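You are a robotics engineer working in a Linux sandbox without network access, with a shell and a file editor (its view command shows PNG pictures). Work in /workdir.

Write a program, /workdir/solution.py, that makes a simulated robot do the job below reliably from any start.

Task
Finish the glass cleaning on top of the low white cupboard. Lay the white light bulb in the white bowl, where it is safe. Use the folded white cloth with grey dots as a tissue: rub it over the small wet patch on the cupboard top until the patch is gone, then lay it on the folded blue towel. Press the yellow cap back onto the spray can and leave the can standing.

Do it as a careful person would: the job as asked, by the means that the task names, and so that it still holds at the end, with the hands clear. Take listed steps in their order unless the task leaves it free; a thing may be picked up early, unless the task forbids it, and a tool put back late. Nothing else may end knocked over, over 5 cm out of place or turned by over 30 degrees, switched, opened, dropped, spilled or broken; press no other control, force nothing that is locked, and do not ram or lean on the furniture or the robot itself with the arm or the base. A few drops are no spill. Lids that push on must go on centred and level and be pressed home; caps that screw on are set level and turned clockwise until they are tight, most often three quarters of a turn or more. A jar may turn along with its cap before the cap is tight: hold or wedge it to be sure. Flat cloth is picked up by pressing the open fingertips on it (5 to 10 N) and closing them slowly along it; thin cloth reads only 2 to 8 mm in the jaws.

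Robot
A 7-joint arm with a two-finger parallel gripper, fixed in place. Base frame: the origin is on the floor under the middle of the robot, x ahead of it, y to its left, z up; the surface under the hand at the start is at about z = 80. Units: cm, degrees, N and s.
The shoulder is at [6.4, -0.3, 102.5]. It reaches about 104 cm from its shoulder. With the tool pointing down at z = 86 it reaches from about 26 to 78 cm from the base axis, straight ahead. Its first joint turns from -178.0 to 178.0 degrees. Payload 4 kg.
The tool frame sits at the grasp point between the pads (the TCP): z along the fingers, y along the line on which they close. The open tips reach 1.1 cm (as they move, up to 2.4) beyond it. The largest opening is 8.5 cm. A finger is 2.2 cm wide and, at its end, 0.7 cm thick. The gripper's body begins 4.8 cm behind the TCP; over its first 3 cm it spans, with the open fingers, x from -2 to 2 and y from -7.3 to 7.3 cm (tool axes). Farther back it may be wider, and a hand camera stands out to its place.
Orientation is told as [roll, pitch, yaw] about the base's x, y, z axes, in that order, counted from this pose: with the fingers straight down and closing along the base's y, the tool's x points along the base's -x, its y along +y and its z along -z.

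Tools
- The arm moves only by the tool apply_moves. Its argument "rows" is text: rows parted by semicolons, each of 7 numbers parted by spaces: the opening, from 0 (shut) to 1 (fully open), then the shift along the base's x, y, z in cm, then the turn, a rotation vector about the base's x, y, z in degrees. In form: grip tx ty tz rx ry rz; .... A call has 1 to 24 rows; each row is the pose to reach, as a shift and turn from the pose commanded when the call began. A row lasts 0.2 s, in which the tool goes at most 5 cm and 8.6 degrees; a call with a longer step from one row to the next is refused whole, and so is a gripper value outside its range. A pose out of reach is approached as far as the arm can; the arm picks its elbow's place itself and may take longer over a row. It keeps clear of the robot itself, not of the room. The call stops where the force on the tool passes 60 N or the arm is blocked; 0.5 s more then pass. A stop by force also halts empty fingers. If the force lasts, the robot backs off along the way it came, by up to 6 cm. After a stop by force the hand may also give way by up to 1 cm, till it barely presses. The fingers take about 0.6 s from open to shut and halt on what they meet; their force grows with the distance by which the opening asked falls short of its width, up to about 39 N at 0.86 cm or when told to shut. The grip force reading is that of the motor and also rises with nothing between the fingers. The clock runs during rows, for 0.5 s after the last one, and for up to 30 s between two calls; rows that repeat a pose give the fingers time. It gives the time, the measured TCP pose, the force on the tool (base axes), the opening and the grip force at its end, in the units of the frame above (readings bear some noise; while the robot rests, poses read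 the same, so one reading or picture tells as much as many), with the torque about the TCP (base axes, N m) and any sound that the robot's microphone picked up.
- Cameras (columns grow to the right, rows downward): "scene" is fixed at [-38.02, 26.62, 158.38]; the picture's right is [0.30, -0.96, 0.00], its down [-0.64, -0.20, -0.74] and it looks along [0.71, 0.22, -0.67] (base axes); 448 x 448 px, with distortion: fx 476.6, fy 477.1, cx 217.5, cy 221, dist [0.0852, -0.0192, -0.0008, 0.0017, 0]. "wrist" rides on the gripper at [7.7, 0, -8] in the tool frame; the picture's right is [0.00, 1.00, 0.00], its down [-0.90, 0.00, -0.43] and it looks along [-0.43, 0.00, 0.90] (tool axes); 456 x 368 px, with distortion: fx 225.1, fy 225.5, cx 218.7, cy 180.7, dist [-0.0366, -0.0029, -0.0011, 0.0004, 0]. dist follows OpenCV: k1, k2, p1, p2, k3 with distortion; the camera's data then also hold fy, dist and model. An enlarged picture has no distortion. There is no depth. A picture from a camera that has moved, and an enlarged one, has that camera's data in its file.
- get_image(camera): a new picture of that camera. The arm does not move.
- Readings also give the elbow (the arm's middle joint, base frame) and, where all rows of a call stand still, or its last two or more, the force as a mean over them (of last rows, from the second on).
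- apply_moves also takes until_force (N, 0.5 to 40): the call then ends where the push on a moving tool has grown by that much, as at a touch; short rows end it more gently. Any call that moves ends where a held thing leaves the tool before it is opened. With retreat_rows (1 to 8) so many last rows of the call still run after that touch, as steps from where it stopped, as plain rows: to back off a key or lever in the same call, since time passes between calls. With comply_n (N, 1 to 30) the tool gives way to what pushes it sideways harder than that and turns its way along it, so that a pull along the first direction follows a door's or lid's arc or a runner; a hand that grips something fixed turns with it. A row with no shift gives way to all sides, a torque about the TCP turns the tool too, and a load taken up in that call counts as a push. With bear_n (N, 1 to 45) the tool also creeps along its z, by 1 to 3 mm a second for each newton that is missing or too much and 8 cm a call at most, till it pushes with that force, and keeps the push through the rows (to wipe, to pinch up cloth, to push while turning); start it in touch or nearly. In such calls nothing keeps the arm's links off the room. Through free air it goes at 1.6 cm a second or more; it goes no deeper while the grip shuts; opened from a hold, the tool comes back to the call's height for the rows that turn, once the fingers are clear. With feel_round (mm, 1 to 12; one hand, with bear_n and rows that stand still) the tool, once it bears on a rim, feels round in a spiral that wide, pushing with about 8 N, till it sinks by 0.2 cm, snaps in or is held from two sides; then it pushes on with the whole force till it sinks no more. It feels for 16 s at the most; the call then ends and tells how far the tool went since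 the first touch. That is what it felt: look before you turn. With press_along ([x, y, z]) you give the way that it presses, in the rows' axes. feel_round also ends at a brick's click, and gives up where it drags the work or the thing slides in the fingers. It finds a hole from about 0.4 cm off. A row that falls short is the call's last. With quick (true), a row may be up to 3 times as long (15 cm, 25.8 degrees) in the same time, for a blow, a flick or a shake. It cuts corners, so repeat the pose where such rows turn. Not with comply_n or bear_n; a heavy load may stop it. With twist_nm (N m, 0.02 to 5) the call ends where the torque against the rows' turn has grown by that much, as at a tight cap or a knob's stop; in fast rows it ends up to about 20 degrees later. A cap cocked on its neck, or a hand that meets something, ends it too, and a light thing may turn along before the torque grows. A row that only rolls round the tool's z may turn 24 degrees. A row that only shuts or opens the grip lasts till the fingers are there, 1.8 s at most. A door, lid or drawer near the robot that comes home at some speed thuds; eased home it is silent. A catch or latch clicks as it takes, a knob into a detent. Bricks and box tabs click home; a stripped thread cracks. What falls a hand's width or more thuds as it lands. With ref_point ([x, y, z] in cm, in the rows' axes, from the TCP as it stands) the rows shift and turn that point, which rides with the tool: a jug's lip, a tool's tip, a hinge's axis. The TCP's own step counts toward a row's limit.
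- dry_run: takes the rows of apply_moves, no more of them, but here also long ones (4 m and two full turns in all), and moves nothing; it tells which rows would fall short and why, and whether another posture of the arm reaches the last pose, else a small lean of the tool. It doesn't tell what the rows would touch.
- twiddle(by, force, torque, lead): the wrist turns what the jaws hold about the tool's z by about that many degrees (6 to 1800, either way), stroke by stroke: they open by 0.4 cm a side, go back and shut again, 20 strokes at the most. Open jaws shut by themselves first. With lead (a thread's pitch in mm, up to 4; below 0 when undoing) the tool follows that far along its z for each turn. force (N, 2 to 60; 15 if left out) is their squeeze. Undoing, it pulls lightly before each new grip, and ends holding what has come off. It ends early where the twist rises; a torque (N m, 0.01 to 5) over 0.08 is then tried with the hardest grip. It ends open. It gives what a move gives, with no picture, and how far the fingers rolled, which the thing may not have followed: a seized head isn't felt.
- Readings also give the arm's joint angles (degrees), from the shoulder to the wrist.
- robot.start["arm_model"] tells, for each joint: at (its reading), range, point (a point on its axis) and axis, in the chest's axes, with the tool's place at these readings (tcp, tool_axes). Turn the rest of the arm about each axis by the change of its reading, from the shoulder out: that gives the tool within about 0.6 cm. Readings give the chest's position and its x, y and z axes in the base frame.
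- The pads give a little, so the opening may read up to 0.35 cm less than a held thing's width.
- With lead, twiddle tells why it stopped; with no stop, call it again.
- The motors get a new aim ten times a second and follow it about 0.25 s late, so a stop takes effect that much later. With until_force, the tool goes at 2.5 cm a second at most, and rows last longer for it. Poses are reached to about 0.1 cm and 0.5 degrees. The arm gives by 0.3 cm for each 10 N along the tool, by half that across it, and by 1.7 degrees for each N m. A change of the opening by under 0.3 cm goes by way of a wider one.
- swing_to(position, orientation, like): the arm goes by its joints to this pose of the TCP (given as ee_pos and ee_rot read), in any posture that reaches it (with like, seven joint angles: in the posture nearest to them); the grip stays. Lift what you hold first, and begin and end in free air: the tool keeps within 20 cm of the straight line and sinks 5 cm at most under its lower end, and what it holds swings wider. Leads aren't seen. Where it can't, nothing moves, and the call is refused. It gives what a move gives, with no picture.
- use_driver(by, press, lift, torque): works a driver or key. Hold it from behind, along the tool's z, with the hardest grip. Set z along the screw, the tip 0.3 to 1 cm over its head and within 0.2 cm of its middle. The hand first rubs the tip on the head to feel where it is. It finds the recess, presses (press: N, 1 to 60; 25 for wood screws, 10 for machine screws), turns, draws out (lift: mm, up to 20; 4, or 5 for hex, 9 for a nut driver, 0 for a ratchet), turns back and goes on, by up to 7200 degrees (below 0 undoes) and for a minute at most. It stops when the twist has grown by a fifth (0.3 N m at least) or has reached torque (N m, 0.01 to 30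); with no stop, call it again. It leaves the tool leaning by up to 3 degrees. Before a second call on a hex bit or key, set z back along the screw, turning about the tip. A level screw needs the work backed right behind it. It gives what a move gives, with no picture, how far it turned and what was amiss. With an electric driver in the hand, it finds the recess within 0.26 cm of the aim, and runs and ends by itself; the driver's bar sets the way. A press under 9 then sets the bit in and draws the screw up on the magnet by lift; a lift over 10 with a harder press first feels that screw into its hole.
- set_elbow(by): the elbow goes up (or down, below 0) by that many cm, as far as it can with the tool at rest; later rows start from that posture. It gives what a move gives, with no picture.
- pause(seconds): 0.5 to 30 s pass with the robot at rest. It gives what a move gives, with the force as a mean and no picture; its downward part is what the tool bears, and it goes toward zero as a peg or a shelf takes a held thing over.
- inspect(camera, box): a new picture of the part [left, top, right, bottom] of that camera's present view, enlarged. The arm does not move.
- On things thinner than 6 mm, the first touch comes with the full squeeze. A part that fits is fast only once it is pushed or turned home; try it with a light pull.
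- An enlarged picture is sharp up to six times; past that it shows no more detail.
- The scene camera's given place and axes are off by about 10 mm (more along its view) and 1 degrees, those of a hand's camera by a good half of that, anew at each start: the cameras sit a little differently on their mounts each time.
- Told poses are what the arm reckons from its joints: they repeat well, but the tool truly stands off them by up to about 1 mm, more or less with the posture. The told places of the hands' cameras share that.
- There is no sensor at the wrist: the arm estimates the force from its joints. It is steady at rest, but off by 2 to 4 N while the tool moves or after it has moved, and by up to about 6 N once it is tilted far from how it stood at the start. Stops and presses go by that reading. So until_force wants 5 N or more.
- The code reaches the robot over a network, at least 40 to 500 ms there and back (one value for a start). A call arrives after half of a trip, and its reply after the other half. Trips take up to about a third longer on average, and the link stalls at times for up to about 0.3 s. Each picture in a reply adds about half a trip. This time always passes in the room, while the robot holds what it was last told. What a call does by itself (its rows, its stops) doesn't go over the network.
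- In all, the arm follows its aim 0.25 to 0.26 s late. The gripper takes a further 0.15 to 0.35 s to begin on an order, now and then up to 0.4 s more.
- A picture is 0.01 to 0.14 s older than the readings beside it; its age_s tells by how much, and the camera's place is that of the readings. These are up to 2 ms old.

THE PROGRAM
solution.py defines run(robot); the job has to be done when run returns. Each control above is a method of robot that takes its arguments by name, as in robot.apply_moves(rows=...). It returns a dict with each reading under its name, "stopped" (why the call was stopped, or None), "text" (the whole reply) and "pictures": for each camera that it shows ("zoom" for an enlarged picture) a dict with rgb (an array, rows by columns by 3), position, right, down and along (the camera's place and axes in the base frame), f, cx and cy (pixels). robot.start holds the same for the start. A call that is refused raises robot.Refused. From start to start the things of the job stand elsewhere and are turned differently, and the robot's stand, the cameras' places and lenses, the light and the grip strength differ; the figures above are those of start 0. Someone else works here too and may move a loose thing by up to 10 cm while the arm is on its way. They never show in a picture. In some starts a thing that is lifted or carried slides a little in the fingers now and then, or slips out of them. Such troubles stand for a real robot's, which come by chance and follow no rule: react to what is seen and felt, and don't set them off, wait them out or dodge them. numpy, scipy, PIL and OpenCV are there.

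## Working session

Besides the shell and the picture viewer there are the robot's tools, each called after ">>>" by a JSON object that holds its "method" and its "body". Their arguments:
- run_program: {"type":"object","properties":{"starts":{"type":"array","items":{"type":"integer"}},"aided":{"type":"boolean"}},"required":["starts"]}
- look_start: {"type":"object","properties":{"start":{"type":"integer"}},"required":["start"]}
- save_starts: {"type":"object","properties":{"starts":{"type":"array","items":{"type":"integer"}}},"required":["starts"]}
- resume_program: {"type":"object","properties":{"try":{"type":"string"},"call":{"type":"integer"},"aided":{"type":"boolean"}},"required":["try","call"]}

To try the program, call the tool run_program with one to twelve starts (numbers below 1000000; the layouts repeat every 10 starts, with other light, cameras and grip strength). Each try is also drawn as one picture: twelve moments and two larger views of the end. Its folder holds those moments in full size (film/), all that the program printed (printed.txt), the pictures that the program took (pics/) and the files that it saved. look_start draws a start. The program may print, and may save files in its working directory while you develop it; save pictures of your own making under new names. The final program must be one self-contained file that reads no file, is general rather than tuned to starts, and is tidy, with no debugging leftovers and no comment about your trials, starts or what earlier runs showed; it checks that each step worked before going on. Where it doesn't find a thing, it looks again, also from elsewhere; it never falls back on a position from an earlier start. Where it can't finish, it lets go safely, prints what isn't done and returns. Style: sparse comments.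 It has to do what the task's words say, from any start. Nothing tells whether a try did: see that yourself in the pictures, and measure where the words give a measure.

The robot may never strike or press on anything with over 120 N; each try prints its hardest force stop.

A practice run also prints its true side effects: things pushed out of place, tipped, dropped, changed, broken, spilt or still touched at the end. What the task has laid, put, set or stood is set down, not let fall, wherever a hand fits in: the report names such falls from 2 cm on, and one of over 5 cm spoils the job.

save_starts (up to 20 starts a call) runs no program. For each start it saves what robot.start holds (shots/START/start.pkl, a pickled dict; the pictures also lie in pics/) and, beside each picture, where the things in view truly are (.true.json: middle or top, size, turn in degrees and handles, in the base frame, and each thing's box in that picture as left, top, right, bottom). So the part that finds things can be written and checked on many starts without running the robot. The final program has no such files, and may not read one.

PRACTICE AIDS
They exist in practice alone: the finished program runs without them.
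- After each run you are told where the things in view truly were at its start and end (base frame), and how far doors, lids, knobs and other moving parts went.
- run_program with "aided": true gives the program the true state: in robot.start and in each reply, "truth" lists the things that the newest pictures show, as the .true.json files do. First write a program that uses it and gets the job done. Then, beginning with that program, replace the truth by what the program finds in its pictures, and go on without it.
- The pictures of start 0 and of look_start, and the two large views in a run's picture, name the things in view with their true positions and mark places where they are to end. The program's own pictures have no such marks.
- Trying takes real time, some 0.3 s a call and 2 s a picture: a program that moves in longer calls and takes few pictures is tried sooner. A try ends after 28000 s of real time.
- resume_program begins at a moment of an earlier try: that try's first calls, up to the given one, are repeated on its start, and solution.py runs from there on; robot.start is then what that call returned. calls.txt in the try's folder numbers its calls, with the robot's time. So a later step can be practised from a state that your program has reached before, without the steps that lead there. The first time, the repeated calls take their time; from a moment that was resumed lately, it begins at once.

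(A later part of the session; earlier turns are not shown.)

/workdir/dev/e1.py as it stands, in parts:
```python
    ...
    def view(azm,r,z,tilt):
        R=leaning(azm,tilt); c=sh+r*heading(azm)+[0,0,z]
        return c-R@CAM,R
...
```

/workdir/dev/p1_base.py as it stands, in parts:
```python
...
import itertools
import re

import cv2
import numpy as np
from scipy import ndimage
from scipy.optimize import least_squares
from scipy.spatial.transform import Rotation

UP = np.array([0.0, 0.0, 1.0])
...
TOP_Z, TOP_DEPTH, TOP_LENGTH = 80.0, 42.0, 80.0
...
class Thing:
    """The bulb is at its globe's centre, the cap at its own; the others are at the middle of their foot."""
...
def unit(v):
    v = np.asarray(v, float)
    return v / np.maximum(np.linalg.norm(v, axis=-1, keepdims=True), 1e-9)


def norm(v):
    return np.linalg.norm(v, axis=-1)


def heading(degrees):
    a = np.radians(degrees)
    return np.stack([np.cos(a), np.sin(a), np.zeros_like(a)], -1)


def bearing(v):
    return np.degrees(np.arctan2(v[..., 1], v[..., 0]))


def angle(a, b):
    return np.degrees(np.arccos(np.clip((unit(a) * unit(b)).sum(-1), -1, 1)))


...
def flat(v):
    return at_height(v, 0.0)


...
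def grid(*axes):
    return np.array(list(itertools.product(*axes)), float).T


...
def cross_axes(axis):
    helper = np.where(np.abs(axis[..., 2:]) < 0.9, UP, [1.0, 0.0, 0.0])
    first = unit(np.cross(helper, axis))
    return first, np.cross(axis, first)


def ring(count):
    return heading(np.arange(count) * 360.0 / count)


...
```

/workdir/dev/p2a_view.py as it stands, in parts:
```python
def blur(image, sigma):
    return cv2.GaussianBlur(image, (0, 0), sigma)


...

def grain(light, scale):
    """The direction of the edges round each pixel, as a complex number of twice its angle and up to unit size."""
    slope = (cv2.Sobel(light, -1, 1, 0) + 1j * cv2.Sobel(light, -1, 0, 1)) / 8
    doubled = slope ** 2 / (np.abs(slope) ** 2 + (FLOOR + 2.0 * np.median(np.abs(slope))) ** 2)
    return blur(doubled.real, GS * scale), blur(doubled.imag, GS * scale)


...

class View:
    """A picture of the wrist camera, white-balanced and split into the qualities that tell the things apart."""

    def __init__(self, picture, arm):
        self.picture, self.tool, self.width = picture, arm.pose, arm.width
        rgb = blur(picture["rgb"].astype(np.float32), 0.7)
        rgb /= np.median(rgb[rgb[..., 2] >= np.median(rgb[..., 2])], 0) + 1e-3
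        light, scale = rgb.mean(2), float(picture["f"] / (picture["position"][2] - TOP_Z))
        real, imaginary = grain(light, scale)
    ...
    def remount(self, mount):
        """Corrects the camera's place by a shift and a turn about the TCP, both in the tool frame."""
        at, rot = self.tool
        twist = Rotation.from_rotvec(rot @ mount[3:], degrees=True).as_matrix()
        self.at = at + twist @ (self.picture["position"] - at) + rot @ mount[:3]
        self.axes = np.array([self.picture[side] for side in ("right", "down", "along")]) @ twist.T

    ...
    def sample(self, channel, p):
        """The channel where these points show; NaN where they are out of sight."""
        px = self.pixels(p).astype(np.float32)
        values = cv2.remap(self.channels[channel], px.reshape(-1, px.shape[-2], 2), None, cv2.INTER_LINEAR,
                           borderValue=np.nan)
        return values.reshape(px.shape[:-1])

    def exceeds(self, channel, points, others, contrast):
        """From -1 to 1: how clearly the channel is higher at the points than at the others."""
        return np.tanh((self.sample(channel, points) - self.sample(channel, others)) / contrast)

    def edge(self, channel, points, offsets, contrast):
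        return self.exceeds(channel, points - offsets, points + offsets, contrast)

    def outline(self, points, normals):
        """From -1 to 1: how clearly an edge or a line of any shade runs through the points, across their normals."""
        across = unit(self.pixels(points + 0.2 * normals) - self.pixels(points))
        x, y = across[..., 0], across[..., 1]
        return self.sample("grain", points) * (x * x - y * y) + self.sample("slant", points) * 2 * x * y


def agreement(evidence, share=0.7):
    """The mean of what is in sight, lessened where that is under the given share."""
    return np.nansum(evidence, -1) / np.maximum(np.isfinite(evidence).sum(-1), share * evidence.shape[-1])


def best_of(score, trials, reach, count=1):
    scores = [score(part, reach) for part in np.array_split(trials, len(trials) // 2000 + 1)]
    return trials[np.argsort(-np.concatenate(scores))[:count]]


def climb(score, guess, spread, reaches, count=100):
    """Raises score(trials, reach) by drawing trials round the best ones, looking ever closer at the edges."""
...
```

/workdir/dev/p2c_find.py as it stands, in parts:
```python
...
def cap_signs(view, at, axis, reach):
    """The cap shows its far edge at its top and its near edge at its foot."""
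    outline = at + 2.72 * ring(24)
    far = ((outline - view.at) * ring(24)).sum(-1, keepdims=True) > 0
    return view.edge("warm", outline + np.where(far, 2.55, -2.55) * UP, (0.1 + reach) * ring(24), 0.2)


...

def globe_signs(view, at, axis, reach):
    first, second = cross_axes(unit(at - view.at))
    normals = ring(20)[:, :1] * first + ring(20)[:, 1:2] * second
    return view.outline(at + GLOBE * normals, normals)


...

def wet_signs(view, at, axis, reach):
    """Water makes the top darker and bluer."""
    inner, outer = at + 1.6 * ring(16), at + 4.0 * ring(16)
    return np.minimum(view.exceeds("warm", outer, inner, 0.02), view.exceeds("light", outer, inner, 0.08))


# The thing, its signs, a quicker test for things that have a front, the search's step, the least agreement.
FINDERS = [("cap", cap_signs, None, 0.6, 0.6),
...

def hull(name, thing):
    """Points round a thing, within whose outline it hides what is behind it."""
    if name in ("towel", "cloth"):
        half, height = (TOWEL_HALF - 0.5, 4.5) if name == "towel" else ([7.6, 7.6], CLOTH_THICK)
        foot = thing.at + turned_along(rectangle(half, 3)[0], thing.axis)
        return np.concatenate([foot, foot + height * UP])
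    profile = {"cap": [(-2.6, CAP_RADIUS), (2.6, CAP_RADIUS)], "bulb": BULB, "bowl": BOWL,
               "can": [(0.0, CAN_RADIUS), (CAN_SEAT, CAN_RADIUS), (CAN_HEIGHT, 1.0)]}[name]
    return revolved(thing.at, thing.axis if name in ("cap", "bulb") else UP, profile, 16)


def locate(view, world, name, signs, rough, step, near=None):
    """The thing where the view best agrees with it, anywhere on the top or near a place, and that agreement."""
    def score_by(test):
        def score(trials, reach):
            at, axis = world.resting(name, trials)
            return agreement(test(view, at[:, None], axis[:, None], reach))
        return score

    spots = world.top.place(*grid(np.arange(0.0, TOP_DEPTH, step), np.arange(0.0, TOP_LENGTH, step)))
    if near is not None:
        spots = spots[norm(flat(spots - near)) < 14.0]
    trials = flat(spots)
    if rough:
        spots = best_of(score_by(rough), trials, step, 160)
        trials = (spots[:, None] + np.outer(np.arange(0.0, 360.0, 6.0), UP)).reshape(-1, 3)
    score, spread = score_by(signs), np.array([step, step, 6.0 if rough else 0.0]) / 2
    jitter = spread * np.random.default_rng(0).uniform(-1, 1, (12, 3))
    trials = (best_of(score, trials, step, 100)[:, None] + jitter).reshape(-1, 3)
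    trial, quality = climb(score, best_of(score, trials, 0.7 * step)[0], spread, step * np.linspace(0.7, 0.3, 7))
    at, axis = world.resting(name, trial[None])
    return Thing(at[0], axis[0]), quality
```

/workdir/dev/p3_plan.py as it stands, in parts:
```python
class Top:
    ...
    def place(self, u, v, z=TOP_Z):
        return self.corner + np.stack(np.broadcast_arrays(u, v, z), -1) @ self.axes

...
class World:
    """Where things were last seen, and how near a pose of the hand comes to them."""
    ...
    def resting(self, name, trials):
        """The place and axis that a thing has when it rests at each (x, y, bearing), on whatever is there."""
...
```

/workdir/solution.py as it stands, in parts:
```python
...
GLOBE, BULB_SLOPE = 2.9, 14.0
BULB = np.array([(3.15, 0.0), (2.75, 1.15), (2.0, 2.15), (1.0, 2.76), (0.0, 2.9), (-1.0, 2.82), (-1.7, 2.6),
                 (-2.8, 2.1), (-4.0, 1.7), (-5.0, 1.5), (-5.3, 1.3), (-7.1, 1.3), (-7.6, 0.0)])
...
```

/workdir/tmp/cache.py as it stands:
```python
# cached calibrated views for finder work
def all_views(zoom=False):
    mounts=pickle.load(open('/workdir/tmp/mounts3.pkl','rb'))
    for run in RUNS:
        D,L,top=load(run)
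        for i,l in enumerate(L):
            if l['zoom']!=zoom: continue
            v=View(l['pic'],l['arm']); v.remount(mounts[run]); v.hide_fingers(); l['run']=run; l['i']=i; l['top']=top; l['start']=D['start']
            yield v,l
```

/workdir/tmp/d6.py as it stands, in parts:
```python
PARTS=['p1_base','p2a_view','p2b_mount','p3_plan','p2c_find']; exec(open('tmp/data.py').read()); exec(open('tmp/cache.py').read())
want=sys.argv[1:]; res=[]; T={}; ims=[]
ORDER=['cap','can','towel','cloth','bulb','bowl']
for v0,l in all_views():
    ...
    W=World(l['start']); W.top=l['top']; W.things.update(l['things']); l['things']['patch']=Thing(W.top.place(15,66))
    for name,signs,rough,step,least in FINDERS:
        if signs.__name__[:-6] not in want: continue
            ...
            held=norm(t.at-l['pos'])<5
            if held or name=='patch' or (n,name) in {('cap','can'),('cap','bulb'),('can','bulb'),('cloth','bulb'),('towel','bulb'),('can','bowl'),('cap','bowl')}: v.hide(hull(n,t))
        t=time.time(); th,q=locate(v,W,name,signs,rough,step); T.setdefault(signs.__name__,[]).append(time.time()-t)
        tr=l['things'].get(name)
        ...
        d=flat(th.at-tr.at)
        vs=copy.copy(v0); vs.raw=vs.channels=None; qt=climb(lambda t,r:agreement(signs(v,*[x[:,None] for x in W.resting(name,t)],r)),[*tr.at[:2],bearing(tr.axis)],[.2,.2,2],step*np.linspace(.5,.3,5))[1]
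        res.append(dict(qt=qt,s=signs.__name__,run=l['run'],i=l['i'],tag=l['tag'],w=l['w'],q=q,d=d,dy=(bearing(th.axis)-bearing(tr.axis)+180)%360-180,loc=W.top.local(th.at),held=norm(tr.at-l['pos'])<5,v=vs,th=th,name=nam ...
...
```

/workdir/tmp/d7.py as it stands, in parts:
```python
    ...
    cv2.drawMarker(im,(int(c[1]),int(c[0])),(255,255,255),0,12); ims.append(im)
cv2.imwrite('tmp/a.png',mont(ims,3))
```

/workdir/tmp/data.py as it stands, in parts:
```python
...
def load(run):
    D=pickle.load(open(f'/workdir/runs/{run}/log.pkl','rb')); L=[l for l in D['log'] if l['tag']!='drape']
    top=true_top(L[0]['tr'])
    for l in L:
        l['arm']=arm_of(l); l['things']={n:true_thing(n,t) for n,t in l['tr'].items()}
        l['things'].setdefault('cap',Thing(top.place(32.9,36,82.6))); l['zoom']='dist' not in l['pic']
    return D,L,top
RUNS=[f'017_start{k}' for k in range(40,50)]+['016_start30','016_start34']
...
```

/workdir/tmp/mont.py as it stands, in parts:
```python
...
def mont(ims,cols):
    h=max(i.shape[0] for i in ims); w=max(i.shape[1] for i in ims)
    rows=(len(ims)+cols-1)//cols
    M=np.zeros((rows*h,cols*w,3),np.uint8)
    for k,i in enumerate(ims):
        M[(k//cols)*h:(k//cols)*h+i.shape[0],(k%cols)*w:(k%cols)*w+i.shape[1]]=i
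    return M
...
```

View /workdir/tmp/e_bulb.png

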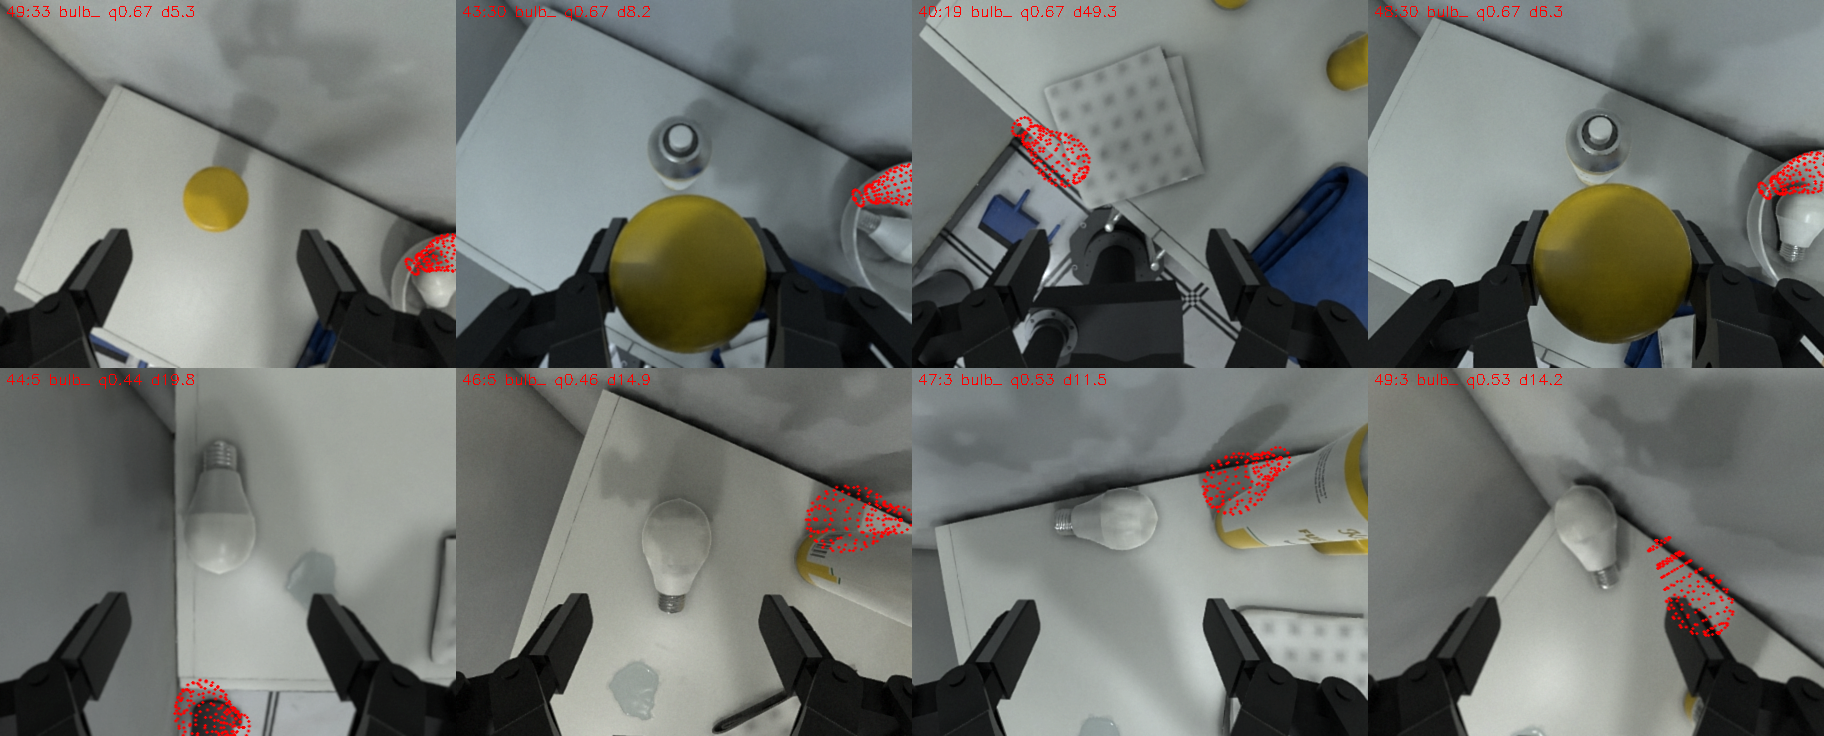

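```bash
cd /workdir && cat > tmp/d8.py <<'E'
PARTS=['p1_base','p2a_view','p2b_mount','p3_plan','p2c_find']; exec(open('tmp/data.py').read()); exec(open('tmp/cache.py').read())
ims=[]; acc=[]
for v,l in all_views():
    if l['tag']!='bulb' or l['i']>5: continue
    t=l['things']['bulb']; sight=unit(t.at-v.at); side=unit(np.cross(t.axis,sight))
    S,Y=np.meshgrid(np.arange(-9,5,.05)+.025,np.arange(-4.5,4.5,.05)+.025,indexing='ij')
    a=v.sample('light',t.at+S[...,None]*t.axis+Y[...,None]*side); a=a/np.nanmedian(a)
    im=np.dstack([np.clip((np.nan_to_num(a)-.65)/.7*255,0,255).astype(np.uint8)]*3); acc.append(a)
    for s in np.arange(-7,3.2,.7):
        for sg in(1,-1): cv2.circle(im,(int((4.5+sg*np.interp(s,*BULB[::-1].T))*20),int((s+9)*20)),1,(0,0,255),-1)
    cv2.putText(im,'%s:%d %.0f'%(l['run'][-2:],l['i'],angle(sight,t.axis)),(3,14),0,.5,(0,255,255)); ims.append(im)
a=np.nanmean(acc,0); ims.append(np.dstack([np.clip((a-.65)/.7*255,0,255).astype(np.uint8)]*3))
cv2.imwrite('tmp/a.png',mont(ims,9))
E
python3 tmp/d8.py
```

```text
(no output)
```

View /workdir/tmp/a.png

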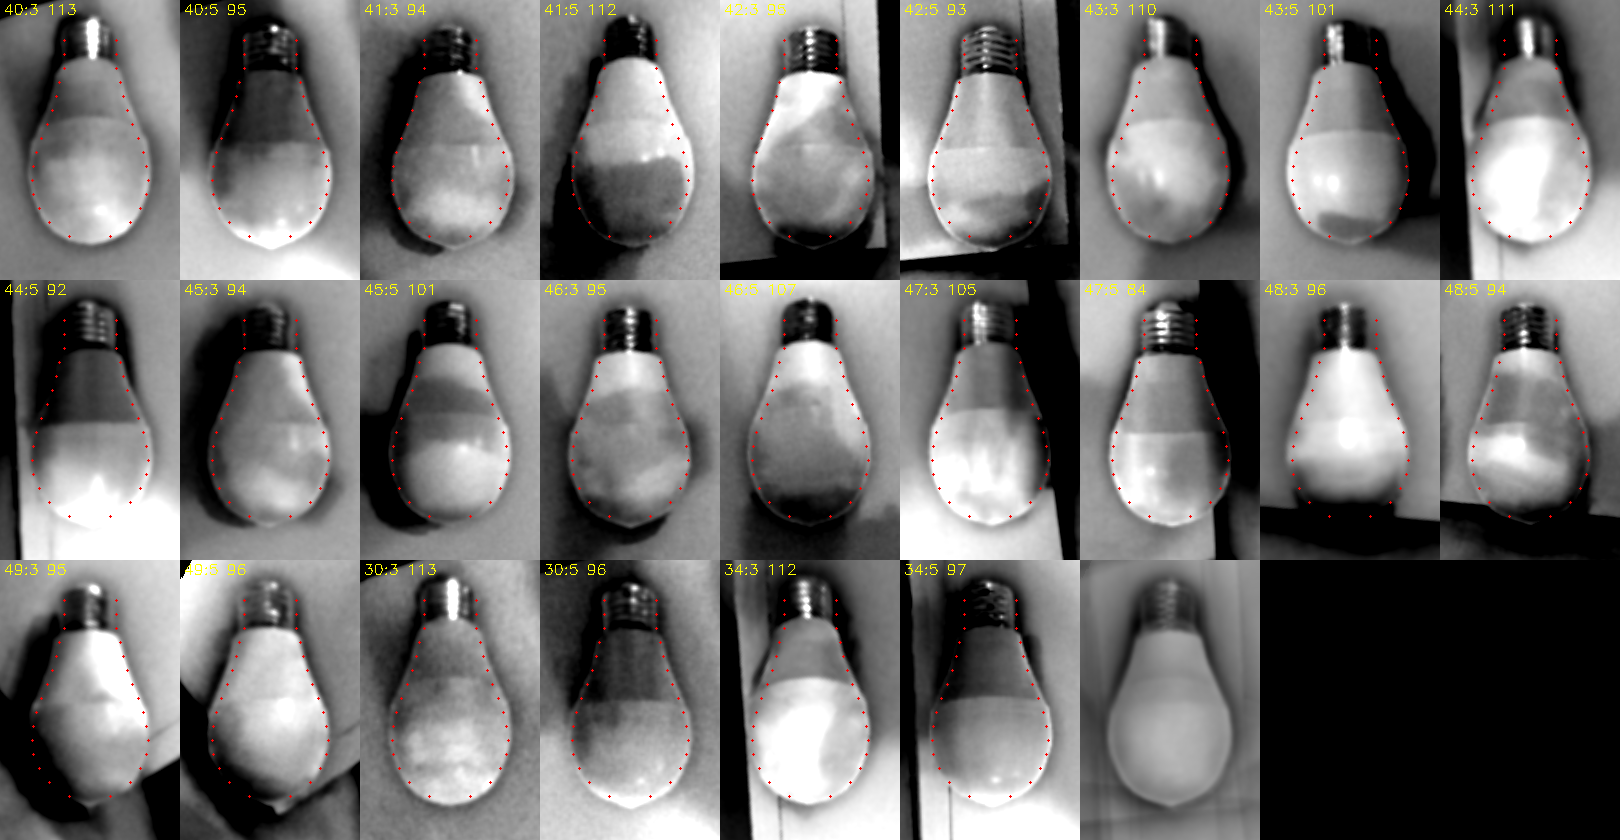

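```bash
cd /workdir && python3 - <<'E'
s=open('/workdir/dev/p2a_view.py').read()
a=s.index('def grain'); b=s.index('class View')
s=s[:a]+'''def grain(light):
    """The direction of the edges round each pixel, as the cosine and sine of twice its angle, times its clearness."""
    x, y = cv2.Sobel(light, -1, 1, 0) / 8, cv2.Sobel(light, -1, 0, 1) / 8
    power = x * x + y * y
    power = blur(power, GS) + FLOOR * np.median(power) + FL0 ** 2
    return blur(x * x - y * y, GS) / power, blur(2 * x * y, GS) / power


FLOOR, GS, FL0 = 2.0, 1.2, 0.003


'''+s[b:]
s=s.replace("grain(light, scale)","grain(light)")
open('/workdir/dev/p2a_view.py','w').write(s)
s=open('/workdir/dev/p2c_find.py').read()
a=s.index('def globe_signs'); b=s.index('def wet_signs')
s=s[:a]+'''def glass_edge(view, points, normals, reach):
    """Glass has a thin light rim with a shade outside it."""
    return (view.outline(points, normals) + view.edge("light", points, (0.04 + 0.6 * reach) * normals, 0.05)) / 2


def globe_signs(view, at, axis, reach):
    first, second = cross_axes(unit(at - view.at))
    normals = ring(20)[:, :1] * first + ring(20)[:, 1:2] * second
    return glass_edge(view, at + (GLOBE + 0.2) * normals, normals, reach)


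def bulb_signs(view, at, axis, reach):
    """The outline of the glass, and the thread, which is darker than the neck and than what is beside it."""
    sight = unit(at - view.at)
    side = unit(np.cross(axis, sight))
    arc = heading(np.linspace(-90.0, 90.0, 15))
    dome = arc[:, :1] * np.cross(sight, side) + arc[:, 1:2] * side
    along = np.tile(np.linspace(-0.8, -4.7, 7), 2)[:, None]
    flank = np.repeat([1.0, -1.0], 7)[:, None] * side
    neck = at + along * axis + (np.interp(along, *BULB[::-1].T) + 0.2) * flank
    thread = at + np.tile(np.linspace(-5.7, -7.0, 7), 2)[:, None] * axis + 0.95 * flank
    return np.concatenate([glass_edge(view, at + (GLOBE + 0.2) * dome + 0.2 * arc[:, :1] ** 2 * axis, dome, reach),
                           glass_edge(view, neck, flank - 0.25 * axis, reach),
                           np.minimum(view.exceeds("light", thread + 2.6 * axis, thread, 0.1),
                                      view.exceeds("light", thread + 1.1 * flank, thread, 0.1))], -1)


'''+s[b:]
s=s.replace("best_of(score_by(rough), trials, step, 160)","best_of(score_by(rough), trials, step, 250)")
open('/workdir/dev/p2c_find.py','w').write(s)
E
export OMP_NUM_THREADS=1 OPENBLAS_NUM_THREADS=1; (timeout 400 python3 tmp/d6.py cloth > tmp/o2.txt 2>&1 &) ; time timeout 400 python3 tmp/d6.py bulb; sleep 20; cat tmp/o2.txt
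```

```text
== bulb_signs t 0.35 good 72 bad 213
  bowl    good 0  err  yaw  | bad 0 []
  bulb    good 34 [0.58 0.65 0.76] err [0.14 0.68] yaw [ 2.09 19.92] | bad 1 [0.61]
  can     good 3 [0.64 0.67 0.8 ] err [0.2  0.44] yaw [ 6.19 14.5 ] | bad 9 [0.83 0.76 0.74 0.67]
  cap     good 10 [0.56 0.56 0.71] err [0.56 1.07] yaw [16.65 31.11] | bad 38 [0.79 0.76 0.74 0.74]
  cloth   good 2 [0.62 0.63 0.65] err [1.36 1.45] yaw [3.7  5.03] | bad 116 [0.78 0.77 0.76 0.75]
  first   good 11 [0.6  0.68 0.79] err [0.39 1.49] yaw [ 2.49 31.35] | bad 1 [0.96]
  patch   good 2 [0.65 0.65 0.65] err [0.93 1.43] yaw [4.65 5.41] | bad 22 [0.68 0.58 0.55 0.55]
  survey  good 10 [0.69 0.7  0.79] err [0.28 0.49] yaw [  2.74 177.04] | bad 14 [0.72 0.67 0.62 0.61]
  towel   good 0  err  yaw  | bad 12 [0.52 0.51 0.51 0.5 ]
  worst [('42', 0, '0.96/0.89', '1.8'), ('48', 30, '0.83/0.59', '2.5'), ('40', 25, '0.79/0.53', '2.1'), ('42', 19, '0.78/0.00', '51.7'), ('47', 17, '0.77/0.00', '51.3'), ('49', 27, '0.76/0.54', '8.4')]
== cloth_signs t 0.37 good 179 bad 117
  bowl    good 1 [0.32 0.32 0.32] err [0.34 0.34] yaw [93.72 93.72] | bad 10 [0.26 0.21 0.14 0.14]
  bulb    good 1 [0.25 0.25 0.25] err [0.69 0.69] yaw [175.82 175.82] | bad 34 [0.25 0.21 0.17 0.16]
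  can     good 0  err  yaw  | bad 12 [0.2  0.2  0.18 0.17]
  cap     good 0  err  yaw  | bad 48 [0.18 0.16 0.15 0.15]
  cloth   good 118 [0.59 0.64 0.76] err [0.19 0.57] yaw [ 0.8 91.7] | bad 0 []
  first   good 10 [0.63 0.65 0.74] err [0.21 0.44] yaw [ 0.82 91.98] | bad 2 [0.77 0.75]
  patch   good 20 [0.53 0.55 0.69] err [0.38 1.21] yaw [ 0.99 91.8 ] | bad 4 [0.55 0.5  0.47 0.4 ]
  survey  good 20 [0.62 0.65 0.77] err [0.24 0.59] yaw [ 0.59 92.22] | bad 4 [0.73 0.68 0.65 0.64]
  towel   good 9 [0.44 0.52 0.59] err [0.63 0.76] yaw [1.04 2.5 ] | bad 3 [0.59 0.58 0.44]
  worst [('43', 0, '0.77/0.72', '2.0'), ('34', 0, '0.75/0.78', '1.9'), ('41', 1, '0.73/0.76', '2.0'), ('47', 2, '0.68/0.66', '2.0'), ('45', 2, '0.65/0.67', '1.8'), ('49', 1, '0.64/0.64', '2.0')]
real	2m1.614s
user	2m0.664s
sys	0m0.382s
```

View /workdir/tmp/e_bulb.png

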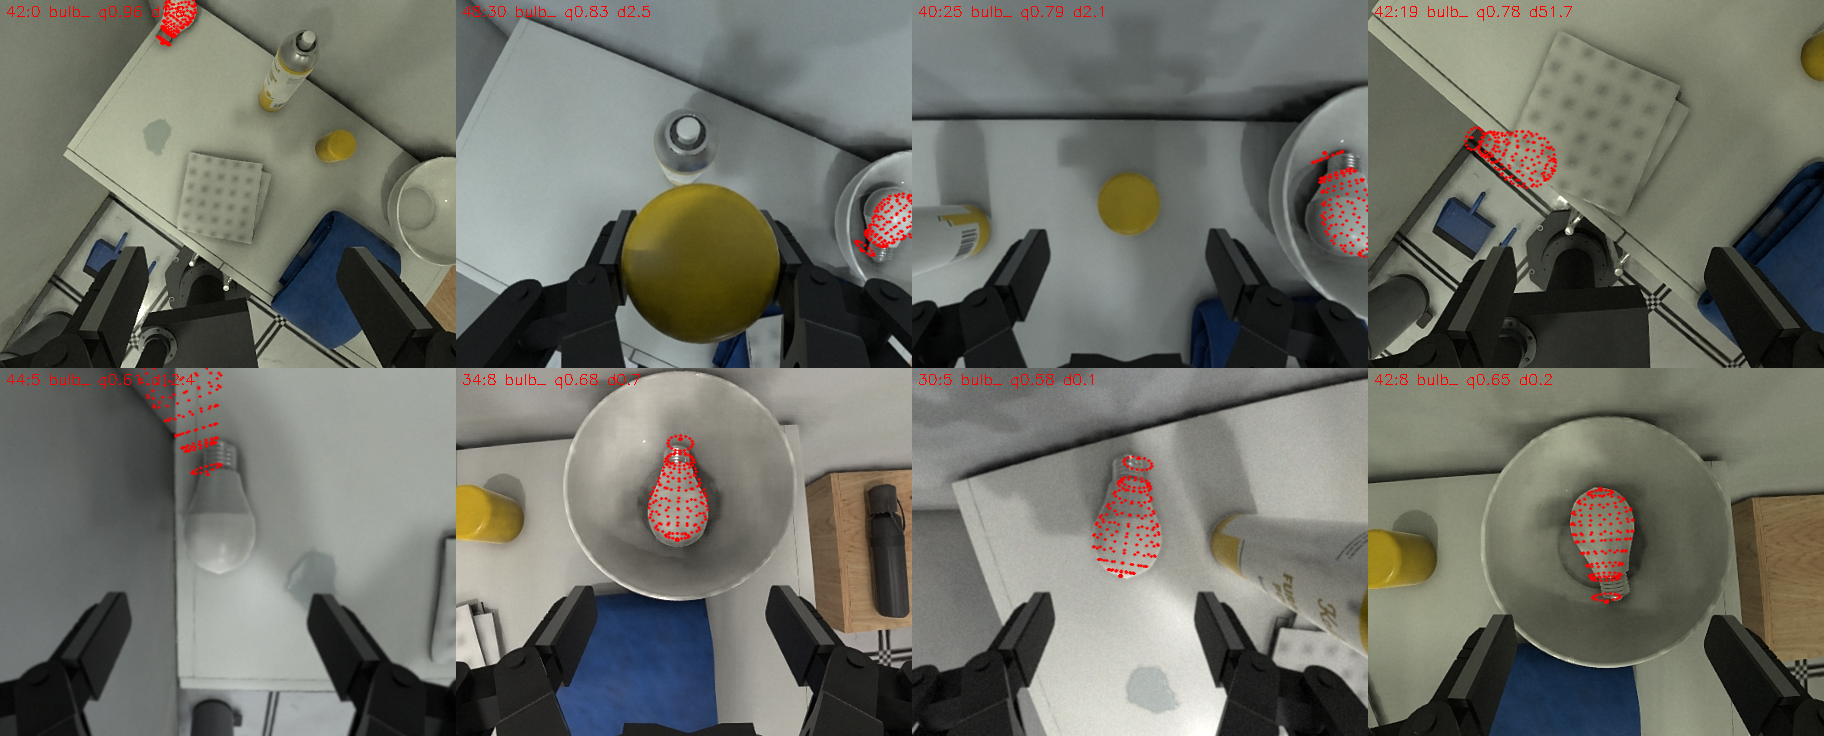

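```bash
cd /workdir && python3 - <<'E'
s=open('/workdir/dev/p2a_view.py').read()
s=s.replace('''blur(power, GS) + FLOOR * np.median(power) + FL0 ** 2''','''blur(power, 1.2) + 2.0 * np.median(power) + 1e-5''').replace(', GS)',', 1.2)').replace('''FLOOR, GS, FL0 = 2.0, 1.2, 0.003


''','')
open('/workdir/dev/p2a_view.py','w').write(s)
s=open('/workdir/dev/p2c_find.py').read()
a=s.index('# The thing, its signs'); b=s.index('def hull')
s=s[:a]+'''# A rough test goes first for things that have a front. Share: how much of the thing has to be in sight.
Finder = namedtuple("Finder", "name signs rough step share least")
FINDERS = [Finder("cap", cap_signs, None, 0.6, 0.8, 0.6),
           Finder("can", band_signs, None, 0.5, 0.65, 0.55),
           Finder("can", valve_signs, None, 0.2, 1.0, 0.72),
           Finder("cloth", cloth_signs, pattern_signs, 0.6, 0.85, 0.5),
           Finder("bulb", bulb_signs, globe_signs, 0.5, 1.0, 0.5),
           Finder("towel", towel_signs, blue_signs, 1.5, 0.8, 0.6),
           Finder("bowl", bowl_signs, None, 0.5, 0.6, 0.36),
           Finder("patch", wet_signs, None, 0.6, 0.9, 0.7)]


'''+s[b:]
a=s.index('def locate')
s=s[:a]+'''def locate(view, world, finder, near=None):
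    """Where the view best agrees with a thing, anywhere on the top or near a place; and how well it does."""
    def score(trials, reach, signs=finder.signs):
        at, axis = world.resting(finder.name, trials)
        return agreement(signs(view, at[:, None], axis[:, None], reach), finder.share)

    step = finder.step
    trials = world.top.place(*grid(np.arange(2.0, TOP_DEPTH - 2.0, step), np.arange(2.0, TOP_LENGTH - 2.0, step)), 0.0)
    if near is not None:
        trials = trials[norm(trials - flat(near)) < 14.0]
    if finder.rough:
        spots = best_of(lambda trials, reach: score(trials, reach, finder.rough), trials, step, 250)
        trials = (spots[:, None] + np.outer(np.arange(0.0, 360.0, 6.0), UP)).reshape(-1, 3)
    spread = np.array([step, step, 6.0 if finder.rough else 0.0]) / 2
    jitter = spread * np.random.default_rng(0).uniform(-1, 1, (12, 3))
    trials = (best_of(score, trials, step, 100)[:, None] + jitter).reshape(-1, 3)
    trial, quality = climb(score, best_of(score, trials, 0.7 * step)[0], spread, step * np.linspace(0.7, 0.3, 7))
    at, axis = world.resting(finder.name, trial[None])
    return Thing(at[0], axis[0]), quality


def locate_held_cap(view, guess):
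    """The centre of the level cap between the fingers, from the size and place of its outline."""
    def score(centres, reach):
        return agreement(cap_signs(view, centres[:, None], UP, reach - 0.1), 1.0)

    return climb(score, guess, [0.4, 0.4, 0.4], [0.8, 0.6, 0.5, 0.4, 0.3, 0.2] + [0.12] * 6)
'''
open('/workdir/dev/p2c_find.py','w').write(s)
s=open('/workdir/dev/p1_base.py').read()
s=s.replace("import re\n","import re\nfrom collections import namedtuple\n").replace("from scipy.optimize import least_squares\n","")
open('/workdir/dev/p1_base.py','w').write(s)
s=open('/workdir/tmp/d6.py').read()
s=s.replace("    for name,signs,rough,step,least in FINDERS:","    for F in FINDERS:\n        name,signs,rough,step,share,least=F").replace("locate(v,W,name,signs,rough,step)","locate(v,W,F)").replace("(n,name) in {('cap','can'),('cap','bulb'),('can','bulb'),('cloth','bulb'),('towel','bulb'),('can','bowl'),('cap','bowl')}","ORDER.index(n)<ORDER.index(name)").replace("ORDER=['cap','can','towel','cloth','bulb','bowl']","ORDER=['cap','can','cloth','bulb','towel','bowl']").replace("for x in W.resting(name,t)],r))","for x in W.resting(name,t)],r),share)")
open('/workdir/tmp/d6.py','w').write(s)
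E
cat > tmp/d9.py <<'E'
PARTS=['p1_base','p2a_view','p2b_mount','p3_plan','p2c_find']; exec(open('tmp/data.py').read())
mounts=pickle.load(open('tmp/mounts3.pkl','rb'))
for run in RUNS:
    D,L,top=load(run); out=[]
    for i,l in enumerate(L):
        if l['zoom'] or not(l['w']<6.5 and l['tag'] in('cap','can')): continue
        v=View(l['pic'],l['arm']); v.remount(mounts[run]); at,rot=l['arm'].pose; tc=l['things']['cap'].at
        c,q=locate_held_cap(v,at-0.3*UP); A=np.array([unit(flat(rot[:,0])),rot[:,1],UP])
        out.append('cap %s err %s q%.2f'%(A@(c-at),A@(c-tc),q))
        if l['tag']=='can':
            W=World(D['start']); W.top=top; W.things.update(l['things'])
            for vv in (v,View(L[i+1]['pic'],l['arm'])):
                vv.remount(mounts[run]); th,q=locate(vv,W,FINDERS[2],l['things']['can'].at); e=th.at-l['things']['can'].at
                out.append('can err %s q%.2f rel %s'%((A@e)[:2],q,(A@(e-(c-tc)))[:2]))
    print(run[-2:],' | '.join(out))
E
export OMP_NUM_THREADS=1 OPENBLAS_NUM_THREADS=1; (timeout 500 python3 tmp/d6.py bulb > tmp/o2.txt 2>&1 &) ; python3 tmp/d9.py; timeout 400 python3 tmp/d6.py bowl band cap towel; cat tmp/o2.txt
```

```text
40 cap [-0.1   0.01 -0.27] err [0.02 0.03 0.06] q0.87 | cap [-0.08  0.06 -0.23] err [ 0.02 -0.01  0.03] q0.90 | can err [ 0.1  -0.02] q0.94 rel [ 0.08 -0.01] | can err [0.01 0.  ] q0.94 rel [-0.01  0.01]
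41 cap [ 0.   -0.06 -0.14] err [ 0.01 -0.29  0.12] q0.90 | cap [ 0.03 -0.03 -0.09] err [ 0.05 -0.18  0.17] q0.87 | can err [ 0.12 -0.29] q0.95 rel [ 0.07 -0.11] | can err [ 0.03 -0.26] q0.94 rel [-0.02 -0.08]
42 cap [ 0.14  0.09 -0.26] err [0.11 0.09 0.03] q0.61 | cap [ 0.12  0.1  -0.17] err [0.17 0.12 0.17] q0.67 | can err [0.27 0.1 ] q0.96 rel [ 0.09 -0.02] | can err [0.17 0.09] q0.96 rel [ 0.   -0.02]
43 cap [ 0.16  0.03 -0.2 ] err [0.16 0.05 0.1 ] q0.87 | cap [ 0.09  0.   -0.23] err [0.04 0.   0.03] q0.91 | can err [ 0.09 -0.03] q0.87 rel [ 0.05 -0.03] | can err [ 0.04 -0.03] q0.92 rel [-0.01 -0.03]
44 cap [ 0.14  0.04 -0.29] err [0.05 0.09 0.01] q0.91 | cap [ 0.05  0.06 -0.26] err [0.1  0.1  0.06] q0.91 | can err [0.17 0.1 ] q0.80 rel [0.06 0.01] | can err [0.1  0.13] q0.90 rel [-0.    0.03]
45 cap [ 0.07  0.02 -0.35] err [0.05 0.05 0.01] q0.89 | cap [ 0.1   0.01 -0.26] err [0.   0.03 0.09] q0.90 | can err [0.14 0.04] q0.90 rel [0.14 0.01] | can err [0.06 0.07] q0.86 rel [0.06 0.04]
46 cap [-0.04 -0.   -0.27] err [-0.07  0.06  0.03] q0.90 | cap [ 0.03 -0.01 -0.26] err [-0.   -0.02  0.02] q0.89 | can err [ 0.13 -0.  ] q0.94 rel [0.13 0.02] | can err [0.05 0.01] q0.94 rel [0.05 0.03]
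47 cap [ 0.04 -0.03 -0.25] err [ 0.01 -0.02  0.03] q0.90 | cap [ 0.07 -0.03 -0.2 ] err [0.02 0.   0.05] q0.87 | can err [ 0.09 -0.02] q0.94 rel [ 0.07 -0.02] | can err [0.02 0.01] q0.93 rel [-0.    0.01]
48 cap [ 0.16 -0.06 -0.22] err [ 0.06 -0.11  0.12] q0.92 | cap [ 0.13 -0.04 -0.26] err [-0.02 -0.01  0.03] q0.92 | can err [ 0.05 -0.02] q0.91 rel [ 0.07 -0.01] | can err [-0.01 -0.03] q0.86 rel [ 0.01 -0.03]
49 cap [ 0.1   0.05 -0.27] err [0.06 0.06 0.02] q0.88 | cap [ 0.05  0.02 -0.35] err [-0.    0.   -0.03] q0.88 | can err [0.09 0.05] q0.88 rel [0.09 0.05] | can err [0.01 0.08] q0.94 rel [0.01 0.08]
30 cap [ 0.02  0.   -0.24] err [-0.02  0.02  0.1 ] q0.91 | cap [-0.02 -0.04 -0.29] err [0.   0.   0.01] q0.92 | can err [ 0.09 -0.07] q0.93 rel [ 0.08 -0.07] | can err [-0.   -0.05] q0.95 rel [-0.01 -0.06]
34 cap [-0.06 -0.01 -0.26] err [0.01 0.03 0.06] q0.92 | cap [-0.08  0.03 -0.18] err [0.03 0.02 0.11] q0.92 | can err [0.13 0.02] q0.92 rel [ 0.1 -0. ] | can err [0.05 0.  ] q0.89 rel [ 0.02 -0.02]
== cap_signs t 0.05 good 158 bad 114
  bowl    good 9 [0.46 0.47 0.7 ] err [0.26 0.55] yaw  | bad 2 [0.23 0.23]
  bulb    good 13 [0.37 0.47 0.71] err [0.22 0.85] yaw  | bad 22 [0.51 0.51 0.32 0.31]
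  can     good 0  err  yaw  | bad 0 []
  cap     good 36 [0.98 0.99 1.  ] err [0.11 0.24] yaw  | bad 0 []
  cloth   good 63 [0.23 0.37 0.55] err [0.32 0.55] yaw  | bad 55 [0.38 0.38 0.38 0.37]
  first   good 12 [0.81 0.84 0.89] err [0.26 0.41] yaw  | bad 0 []
  patch   good 1 [0.36 0.36 0.36] err [0.34 0.34] yaw  | bad 23 [0.38 0.37 0.37 0.36]
  survey  good 24 [0.54 0.77 0.89] err [0.26 0.76] yaw  | bad 0 []
  towel   good 0  err  yaw  | bad 12 [0.25 0.25 0.25 0.24]
  worst [('40', 3, '0.51/0.01', '18.7'), ('30', 3, '0.51/0.03', '18.7'), ('48', 14, '0.38/0.00', '13.1'), ('47', 13, '0.38/0.36', '9.6'), ('45', 23, '0.38/0.00', '31.1'), ('45', 10, '0.38/0.01', '20.3')]
== band_signs t 0.08 good 195 bad 101
  bowl    good 1 [0.23 0.23 0.23] err [0.9 0.9] yaw  | bad 10 [0.5  0.35 0.33 0.33]
  bulb    good 16 [0.14 0.18 0.58] err [0.12 0.54] yaw  | bad 19 [0.37 0.34 0.28 0.24]
  can     good 11 [0.19 0.21 0.25] err [0.06 0.25] yaw  | bad 1 [0.24]
  cap     good 31 [0.21 0.6  0.71] err [0.13 0.45] yaw  | bad 17 [0.17 0.1  0.08 0.07]
  cloth   good 75 [0.34 0.5  0.71] err [0.17 0.74] yaw  | bad 43 [0.52 0.47 0.38 0.38]
  first   good 12 [0.65 0.66 0.81] err [0.15 0.38] yaw  | bad 0 []
  patch   good 24 [0.66 0.66 0.72] err [0.13 0.49] yaw  | bad 0 []
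  survey  good 24 [0.59 0.63 0.73] err [0.17 0.8 ] yaw  | bad 0 []
  towel   good 1 [0.49 0.49 0.49] err [0.5 0.5] yaw  | bad 11 [0.43 0.41 0.41 0.41]
  worst [('47', 11, '0.52/0.00', '46.9'), ('40', 7, '0.50/0.00', '37.7'), ('41', 11, '0.47/0.00', '47.9'), ('41', 19, '0.43/0.34', '25.9'), ('48', 18, '0.41/0.42', '23.2'), ('30', 15, '0.41/0.21', '31.0')]
== towel_signs t 0.14 good 77 bad 219
  bowl    good 2 [0.31 0.33 0.41] err [0.68 0.71] yaw [13.56 15.6 ] | bad 9 [0.3  0.26 0.18 0.17]
  bulb    good 3 [0.28 0.28 0.29] err [0.93 1.33] yaw [4.72 7.65] | bad 32 [0.28 0.27 0.27 0.27]
  can     good 0  err  yaw  | bad 12 [0.09 0.08 0.07 0.05]
  cap     good 5 [0.11 0.16 0.22] err [0.81 1.39] yaw [2.77 7.33] | bad 43 [0.18 0.16 0.14 0.12]
  cloth   good 27 [0.23 0.24 0.28] err [0.99 1.45] yaw [3.32 5.71] | bad 91 [0.38 0.33 0.32 0.31]
  first   good 11 [0.42 0.43 0.56] err [0.56 1.22] yaw [1.1  4.34] | bad 1 [0.64]
  patch   good 0  err  yaw  | bad 24 [0.18 0.17 0.17 0.16]
  survey  good 17 [0.36 0.37 0.82] err [0.68 1.33] yaw [0.59 7.82] | bad 7 [0.38 0.35 0.28 0.25]
  towel   good 12 [0.76 0.77 0.79] err [0.78 0.99] yaw [0.74 2.39] | bad 0 []
  worst [('42', 0, '0.64/0.73', '1.6'), ('47', 1, '0.38/0.37', '1.5'), ('42', 22, '0.38/0.50', '8.3'), ('30', 1, '0.35/0.32', '2.4'), ('34', 23, '0.33/0.55', '8.1'), ('49', 24, '0.32/0.50', '10.5')]
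== bowl_signs t 0.21 good 95 bad 201
  bowl    good 11 [0.37 0.38 0.43] err [0.27 0.39] yaw  | bad 0 []
  bulb    good 11 [0.46 0.56 0.65] err [0.24 0.31] yaw  | bad 24 [0.22 0.2  0.2  0.18]
  can     good 8 [0.22 0.24 0.31] err [0.43 0.68] yaw  | bad 4 [0.22 0.16 0.15 0.14]
  cap     good 27 [0.16 0.21 0.32] err [0.43 1.44] yaw  | bad 21 [0.19 0.17 0.16 0.15]
  cloth   good 2 [0.25 0.25 0.27] err [0.24 0.38] yaw  | bad 116 [0.27 0.24 0.24 0.23]
  first   good 12 [0.49 0.5  0.59] err [0.44 0.62] yaw  | bad 0 []
  patch   good 0  err  yaw  | bad 24 [0.18 0.17 0.16 0.15]
  survey  good 24 [0.32 0.34 0.6 ] err [0.32 0.64] yaw  | bad 0 []
  towel   good 0  err  yaw  | bad 12 [0.21 0.21 0.2  0.2 ]
  worst [('34', 23, '0.27/0.17', '28.9'), ('30', 17, '0.24/0.00', '41.9'), ('42', 16, '0.24/0.00', '50.4'), ('49', 24, '0.23/0.17', '30.2'), ('44', 17, '0.22/0.00', '41.5'), ('40', 29, '0.22/0.24', '2.6')]
== bulb_signs t 0.35 good 68 bad 217
  bowl    good 0  err  yaw  | bad 0 []
  bulb    good 34 [0.57 0.65 0.76] err [0.14 0.68] yaw [ 2.09 19.92] | bad 1 [0.36]
  can     good 5 [0.44 0.49 0.58] err [0.26 0.58] yaw [13.31 18.44] | bad 7 [0.6  0.51 0.51 0.49]
  cap     good 7 [0.47 0.48 0.5 ] err [0.58 1.07] yaw [18.62 31.11] | bad 41 [0.55 0.54 0.54 0.53]
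  cloth   good 1 [0.53 0.53 0.53] err [0.63 0.63] yaw [12.71 12.71] | bad 117 [0.54 0.52 0.52 0.52]
  first   good 9 [0.53 0.65 0.79] err [0.39 0.87] yaw [ 5.32 31.3 ] | bad 3 [0.74 0.59 0.56]
  patch   good 2 [0.49 0.5  0.5 ] err [0.59 0.67] yaw [13.92 15.08] | bad 22 [0.54 0.51 0.5  0.48]
  survey  good 10 [0.69 0.7  0.79] err [0.28 0.49] yaw [  2.74 177.04] | bad 14 [0.56 0.56 0.56 0.55]
  towel   good 0  err  yaw  | bad 12 [0.5  0.5  0.49 0.48]
  worst [('42', 0, '0.74/0.70', '1.8'), ('48', 30, '0.60/0.45', '2.5'), ('49', 0, '0.59/0.56', '70.7'), ('43', 0, '0.56/0.49', '39.0'), ('46', 2, '0.56/0.00', '45.1'), ('40', 2, '0.56/0.00', '40.9')]
```

View /workdir/tmp/e_bulb.png

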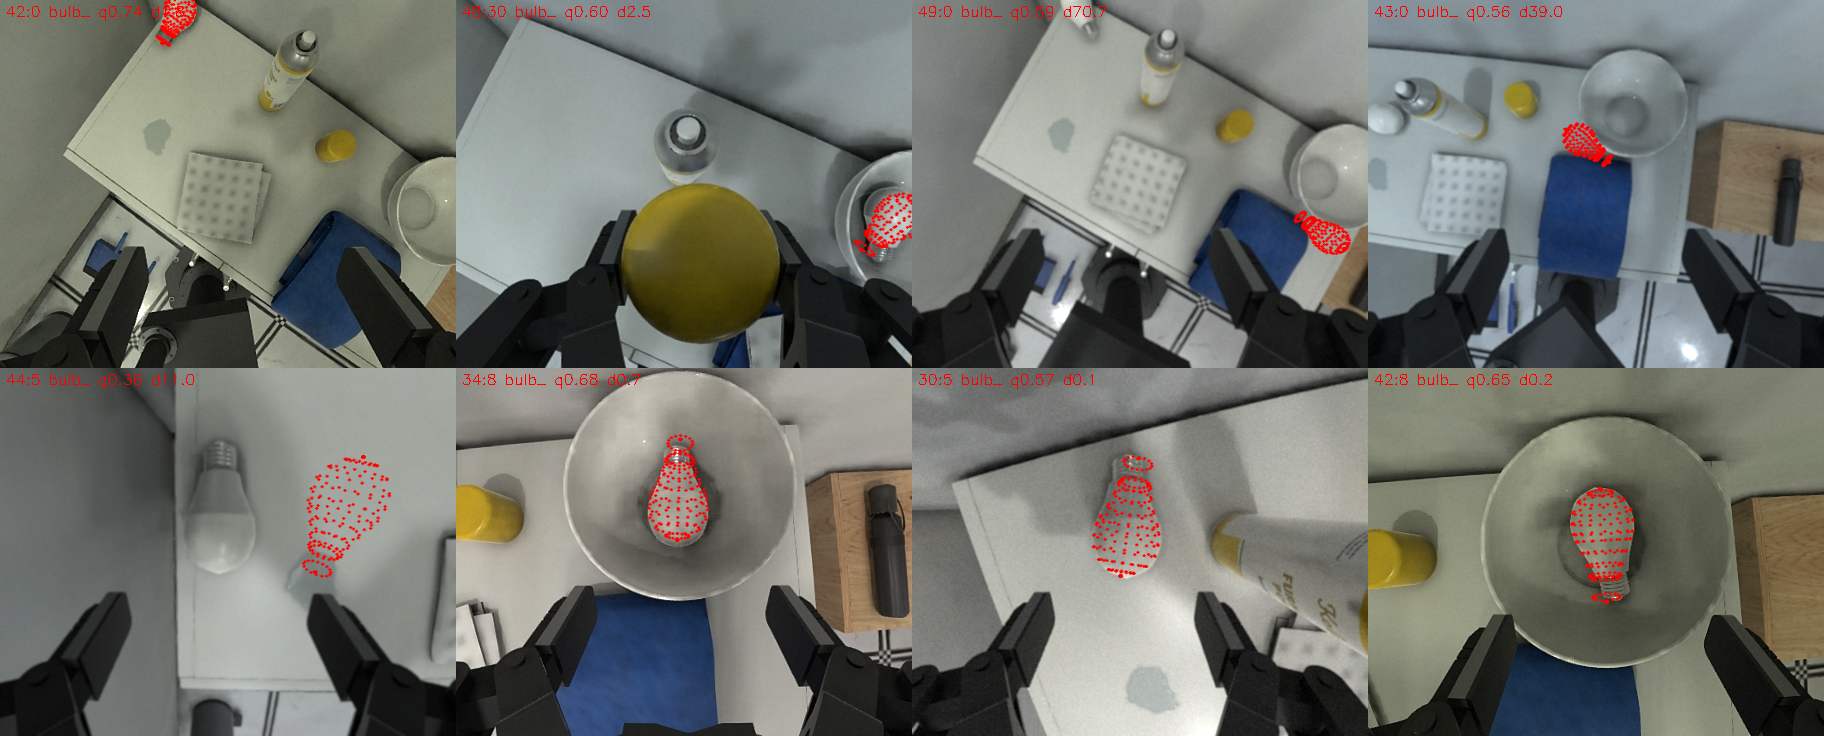

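```bash
cd /workdir && cat > tmp/d10.py <<'E'
PARTS=['p1_base','p2a_view','p2b_mount','p3_plan','p2c_find']; exec(open('tmp/data.py').read()); exec(open('tmp/cache.py').read())
def g1(view,at,axis,reach):
    first, second = cross_axes(unit(at - view.at)); normals = ring(20)[:, :1] * first + ring(20)[:, 1:2] * second
    return view.outline(at + (GLOBE + 0.2) * normals, normals)
def g2(view,at,axis,reach): return globe_signs(view,at,axis,0.2)
out=[]
for v,l in all_views():
    if l['tag'] not in('bulb','survey','first'): continue
    W=World(l['start']); W.top=l['top']; W.things.update(l['things']); t=l['things'].get('bulb')
    if t is None or not np.isfinite(v.sample('light',hull('bulb',t))).all(): continue
    tr=W.top.place(*grid(np.arange(2,40,.5),np.arange(2,78,.5)),0.0); at,ax=W.resting('bulb',tr); near=norm(flat(at-t.at))<0.6; row=[]
    for f in (globe_signs,g1,g2):
        s=np.concatenate([agreement(f(v,a[:,None],None,.5),1.0) for a in np.array_split(at,6)]); row.append(int((s>s[near].max()).sum()))
    q=climb(lambda t,r:agreement(bulb_signs(v,*[x[:,None] for x in W.resting('bulb',t)],r),1),[*t.at[:2],bearing(t.axis)],[.2,.2,2],.5*np.linspace(.5,.3,5))[1]
    if max(row)>3 or q<.65: print(l['run'],l['i'],row,'%.2f'%q)
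E
python3 tmp/d10.py
```

```text
017_start40 5 [5, 0, 13] 0.62
017_start41 0 [1, 15, 0] 0.79
017_start41 8 [0, 0, 0] 0.64
017_start42 8 [0, 0, 0] 0.64
017_start43 8 [1, 0, 1] 0.60
017_start44 5 [64, 7, 14] 0.44
017_start45 0 [1, 44, 1] 0.50
017_start45 8 [0, 0, 0] 0.59
017_start46 0 [0, 19, 0] 0.87
017_start46 5 [6, 0, 0] 0.85
017_start46 8 [0, 0, 1] 0.63
017_start47 0 [0, 0, 0] 0.60
017_start47 1 [0, 0, 0] 0.62
017_start47 3 [0, 2, 0] 0.56
017_start47 5 [0, 0, 0] 0.62
017_start48 0 [1, 29, 0] 0.79
017_start48 3 [5, 16, 10] 0.83
017_start48 5 [4, 1, 0] 0.90
017_start48 8 [1, 1, 1] 0.56
017_start49 8 [2, 0, 2] 0.57
016_start30 5 [8, 0, 19] 0.58
016_start34 5 [25, 0, 0] 0.68
```

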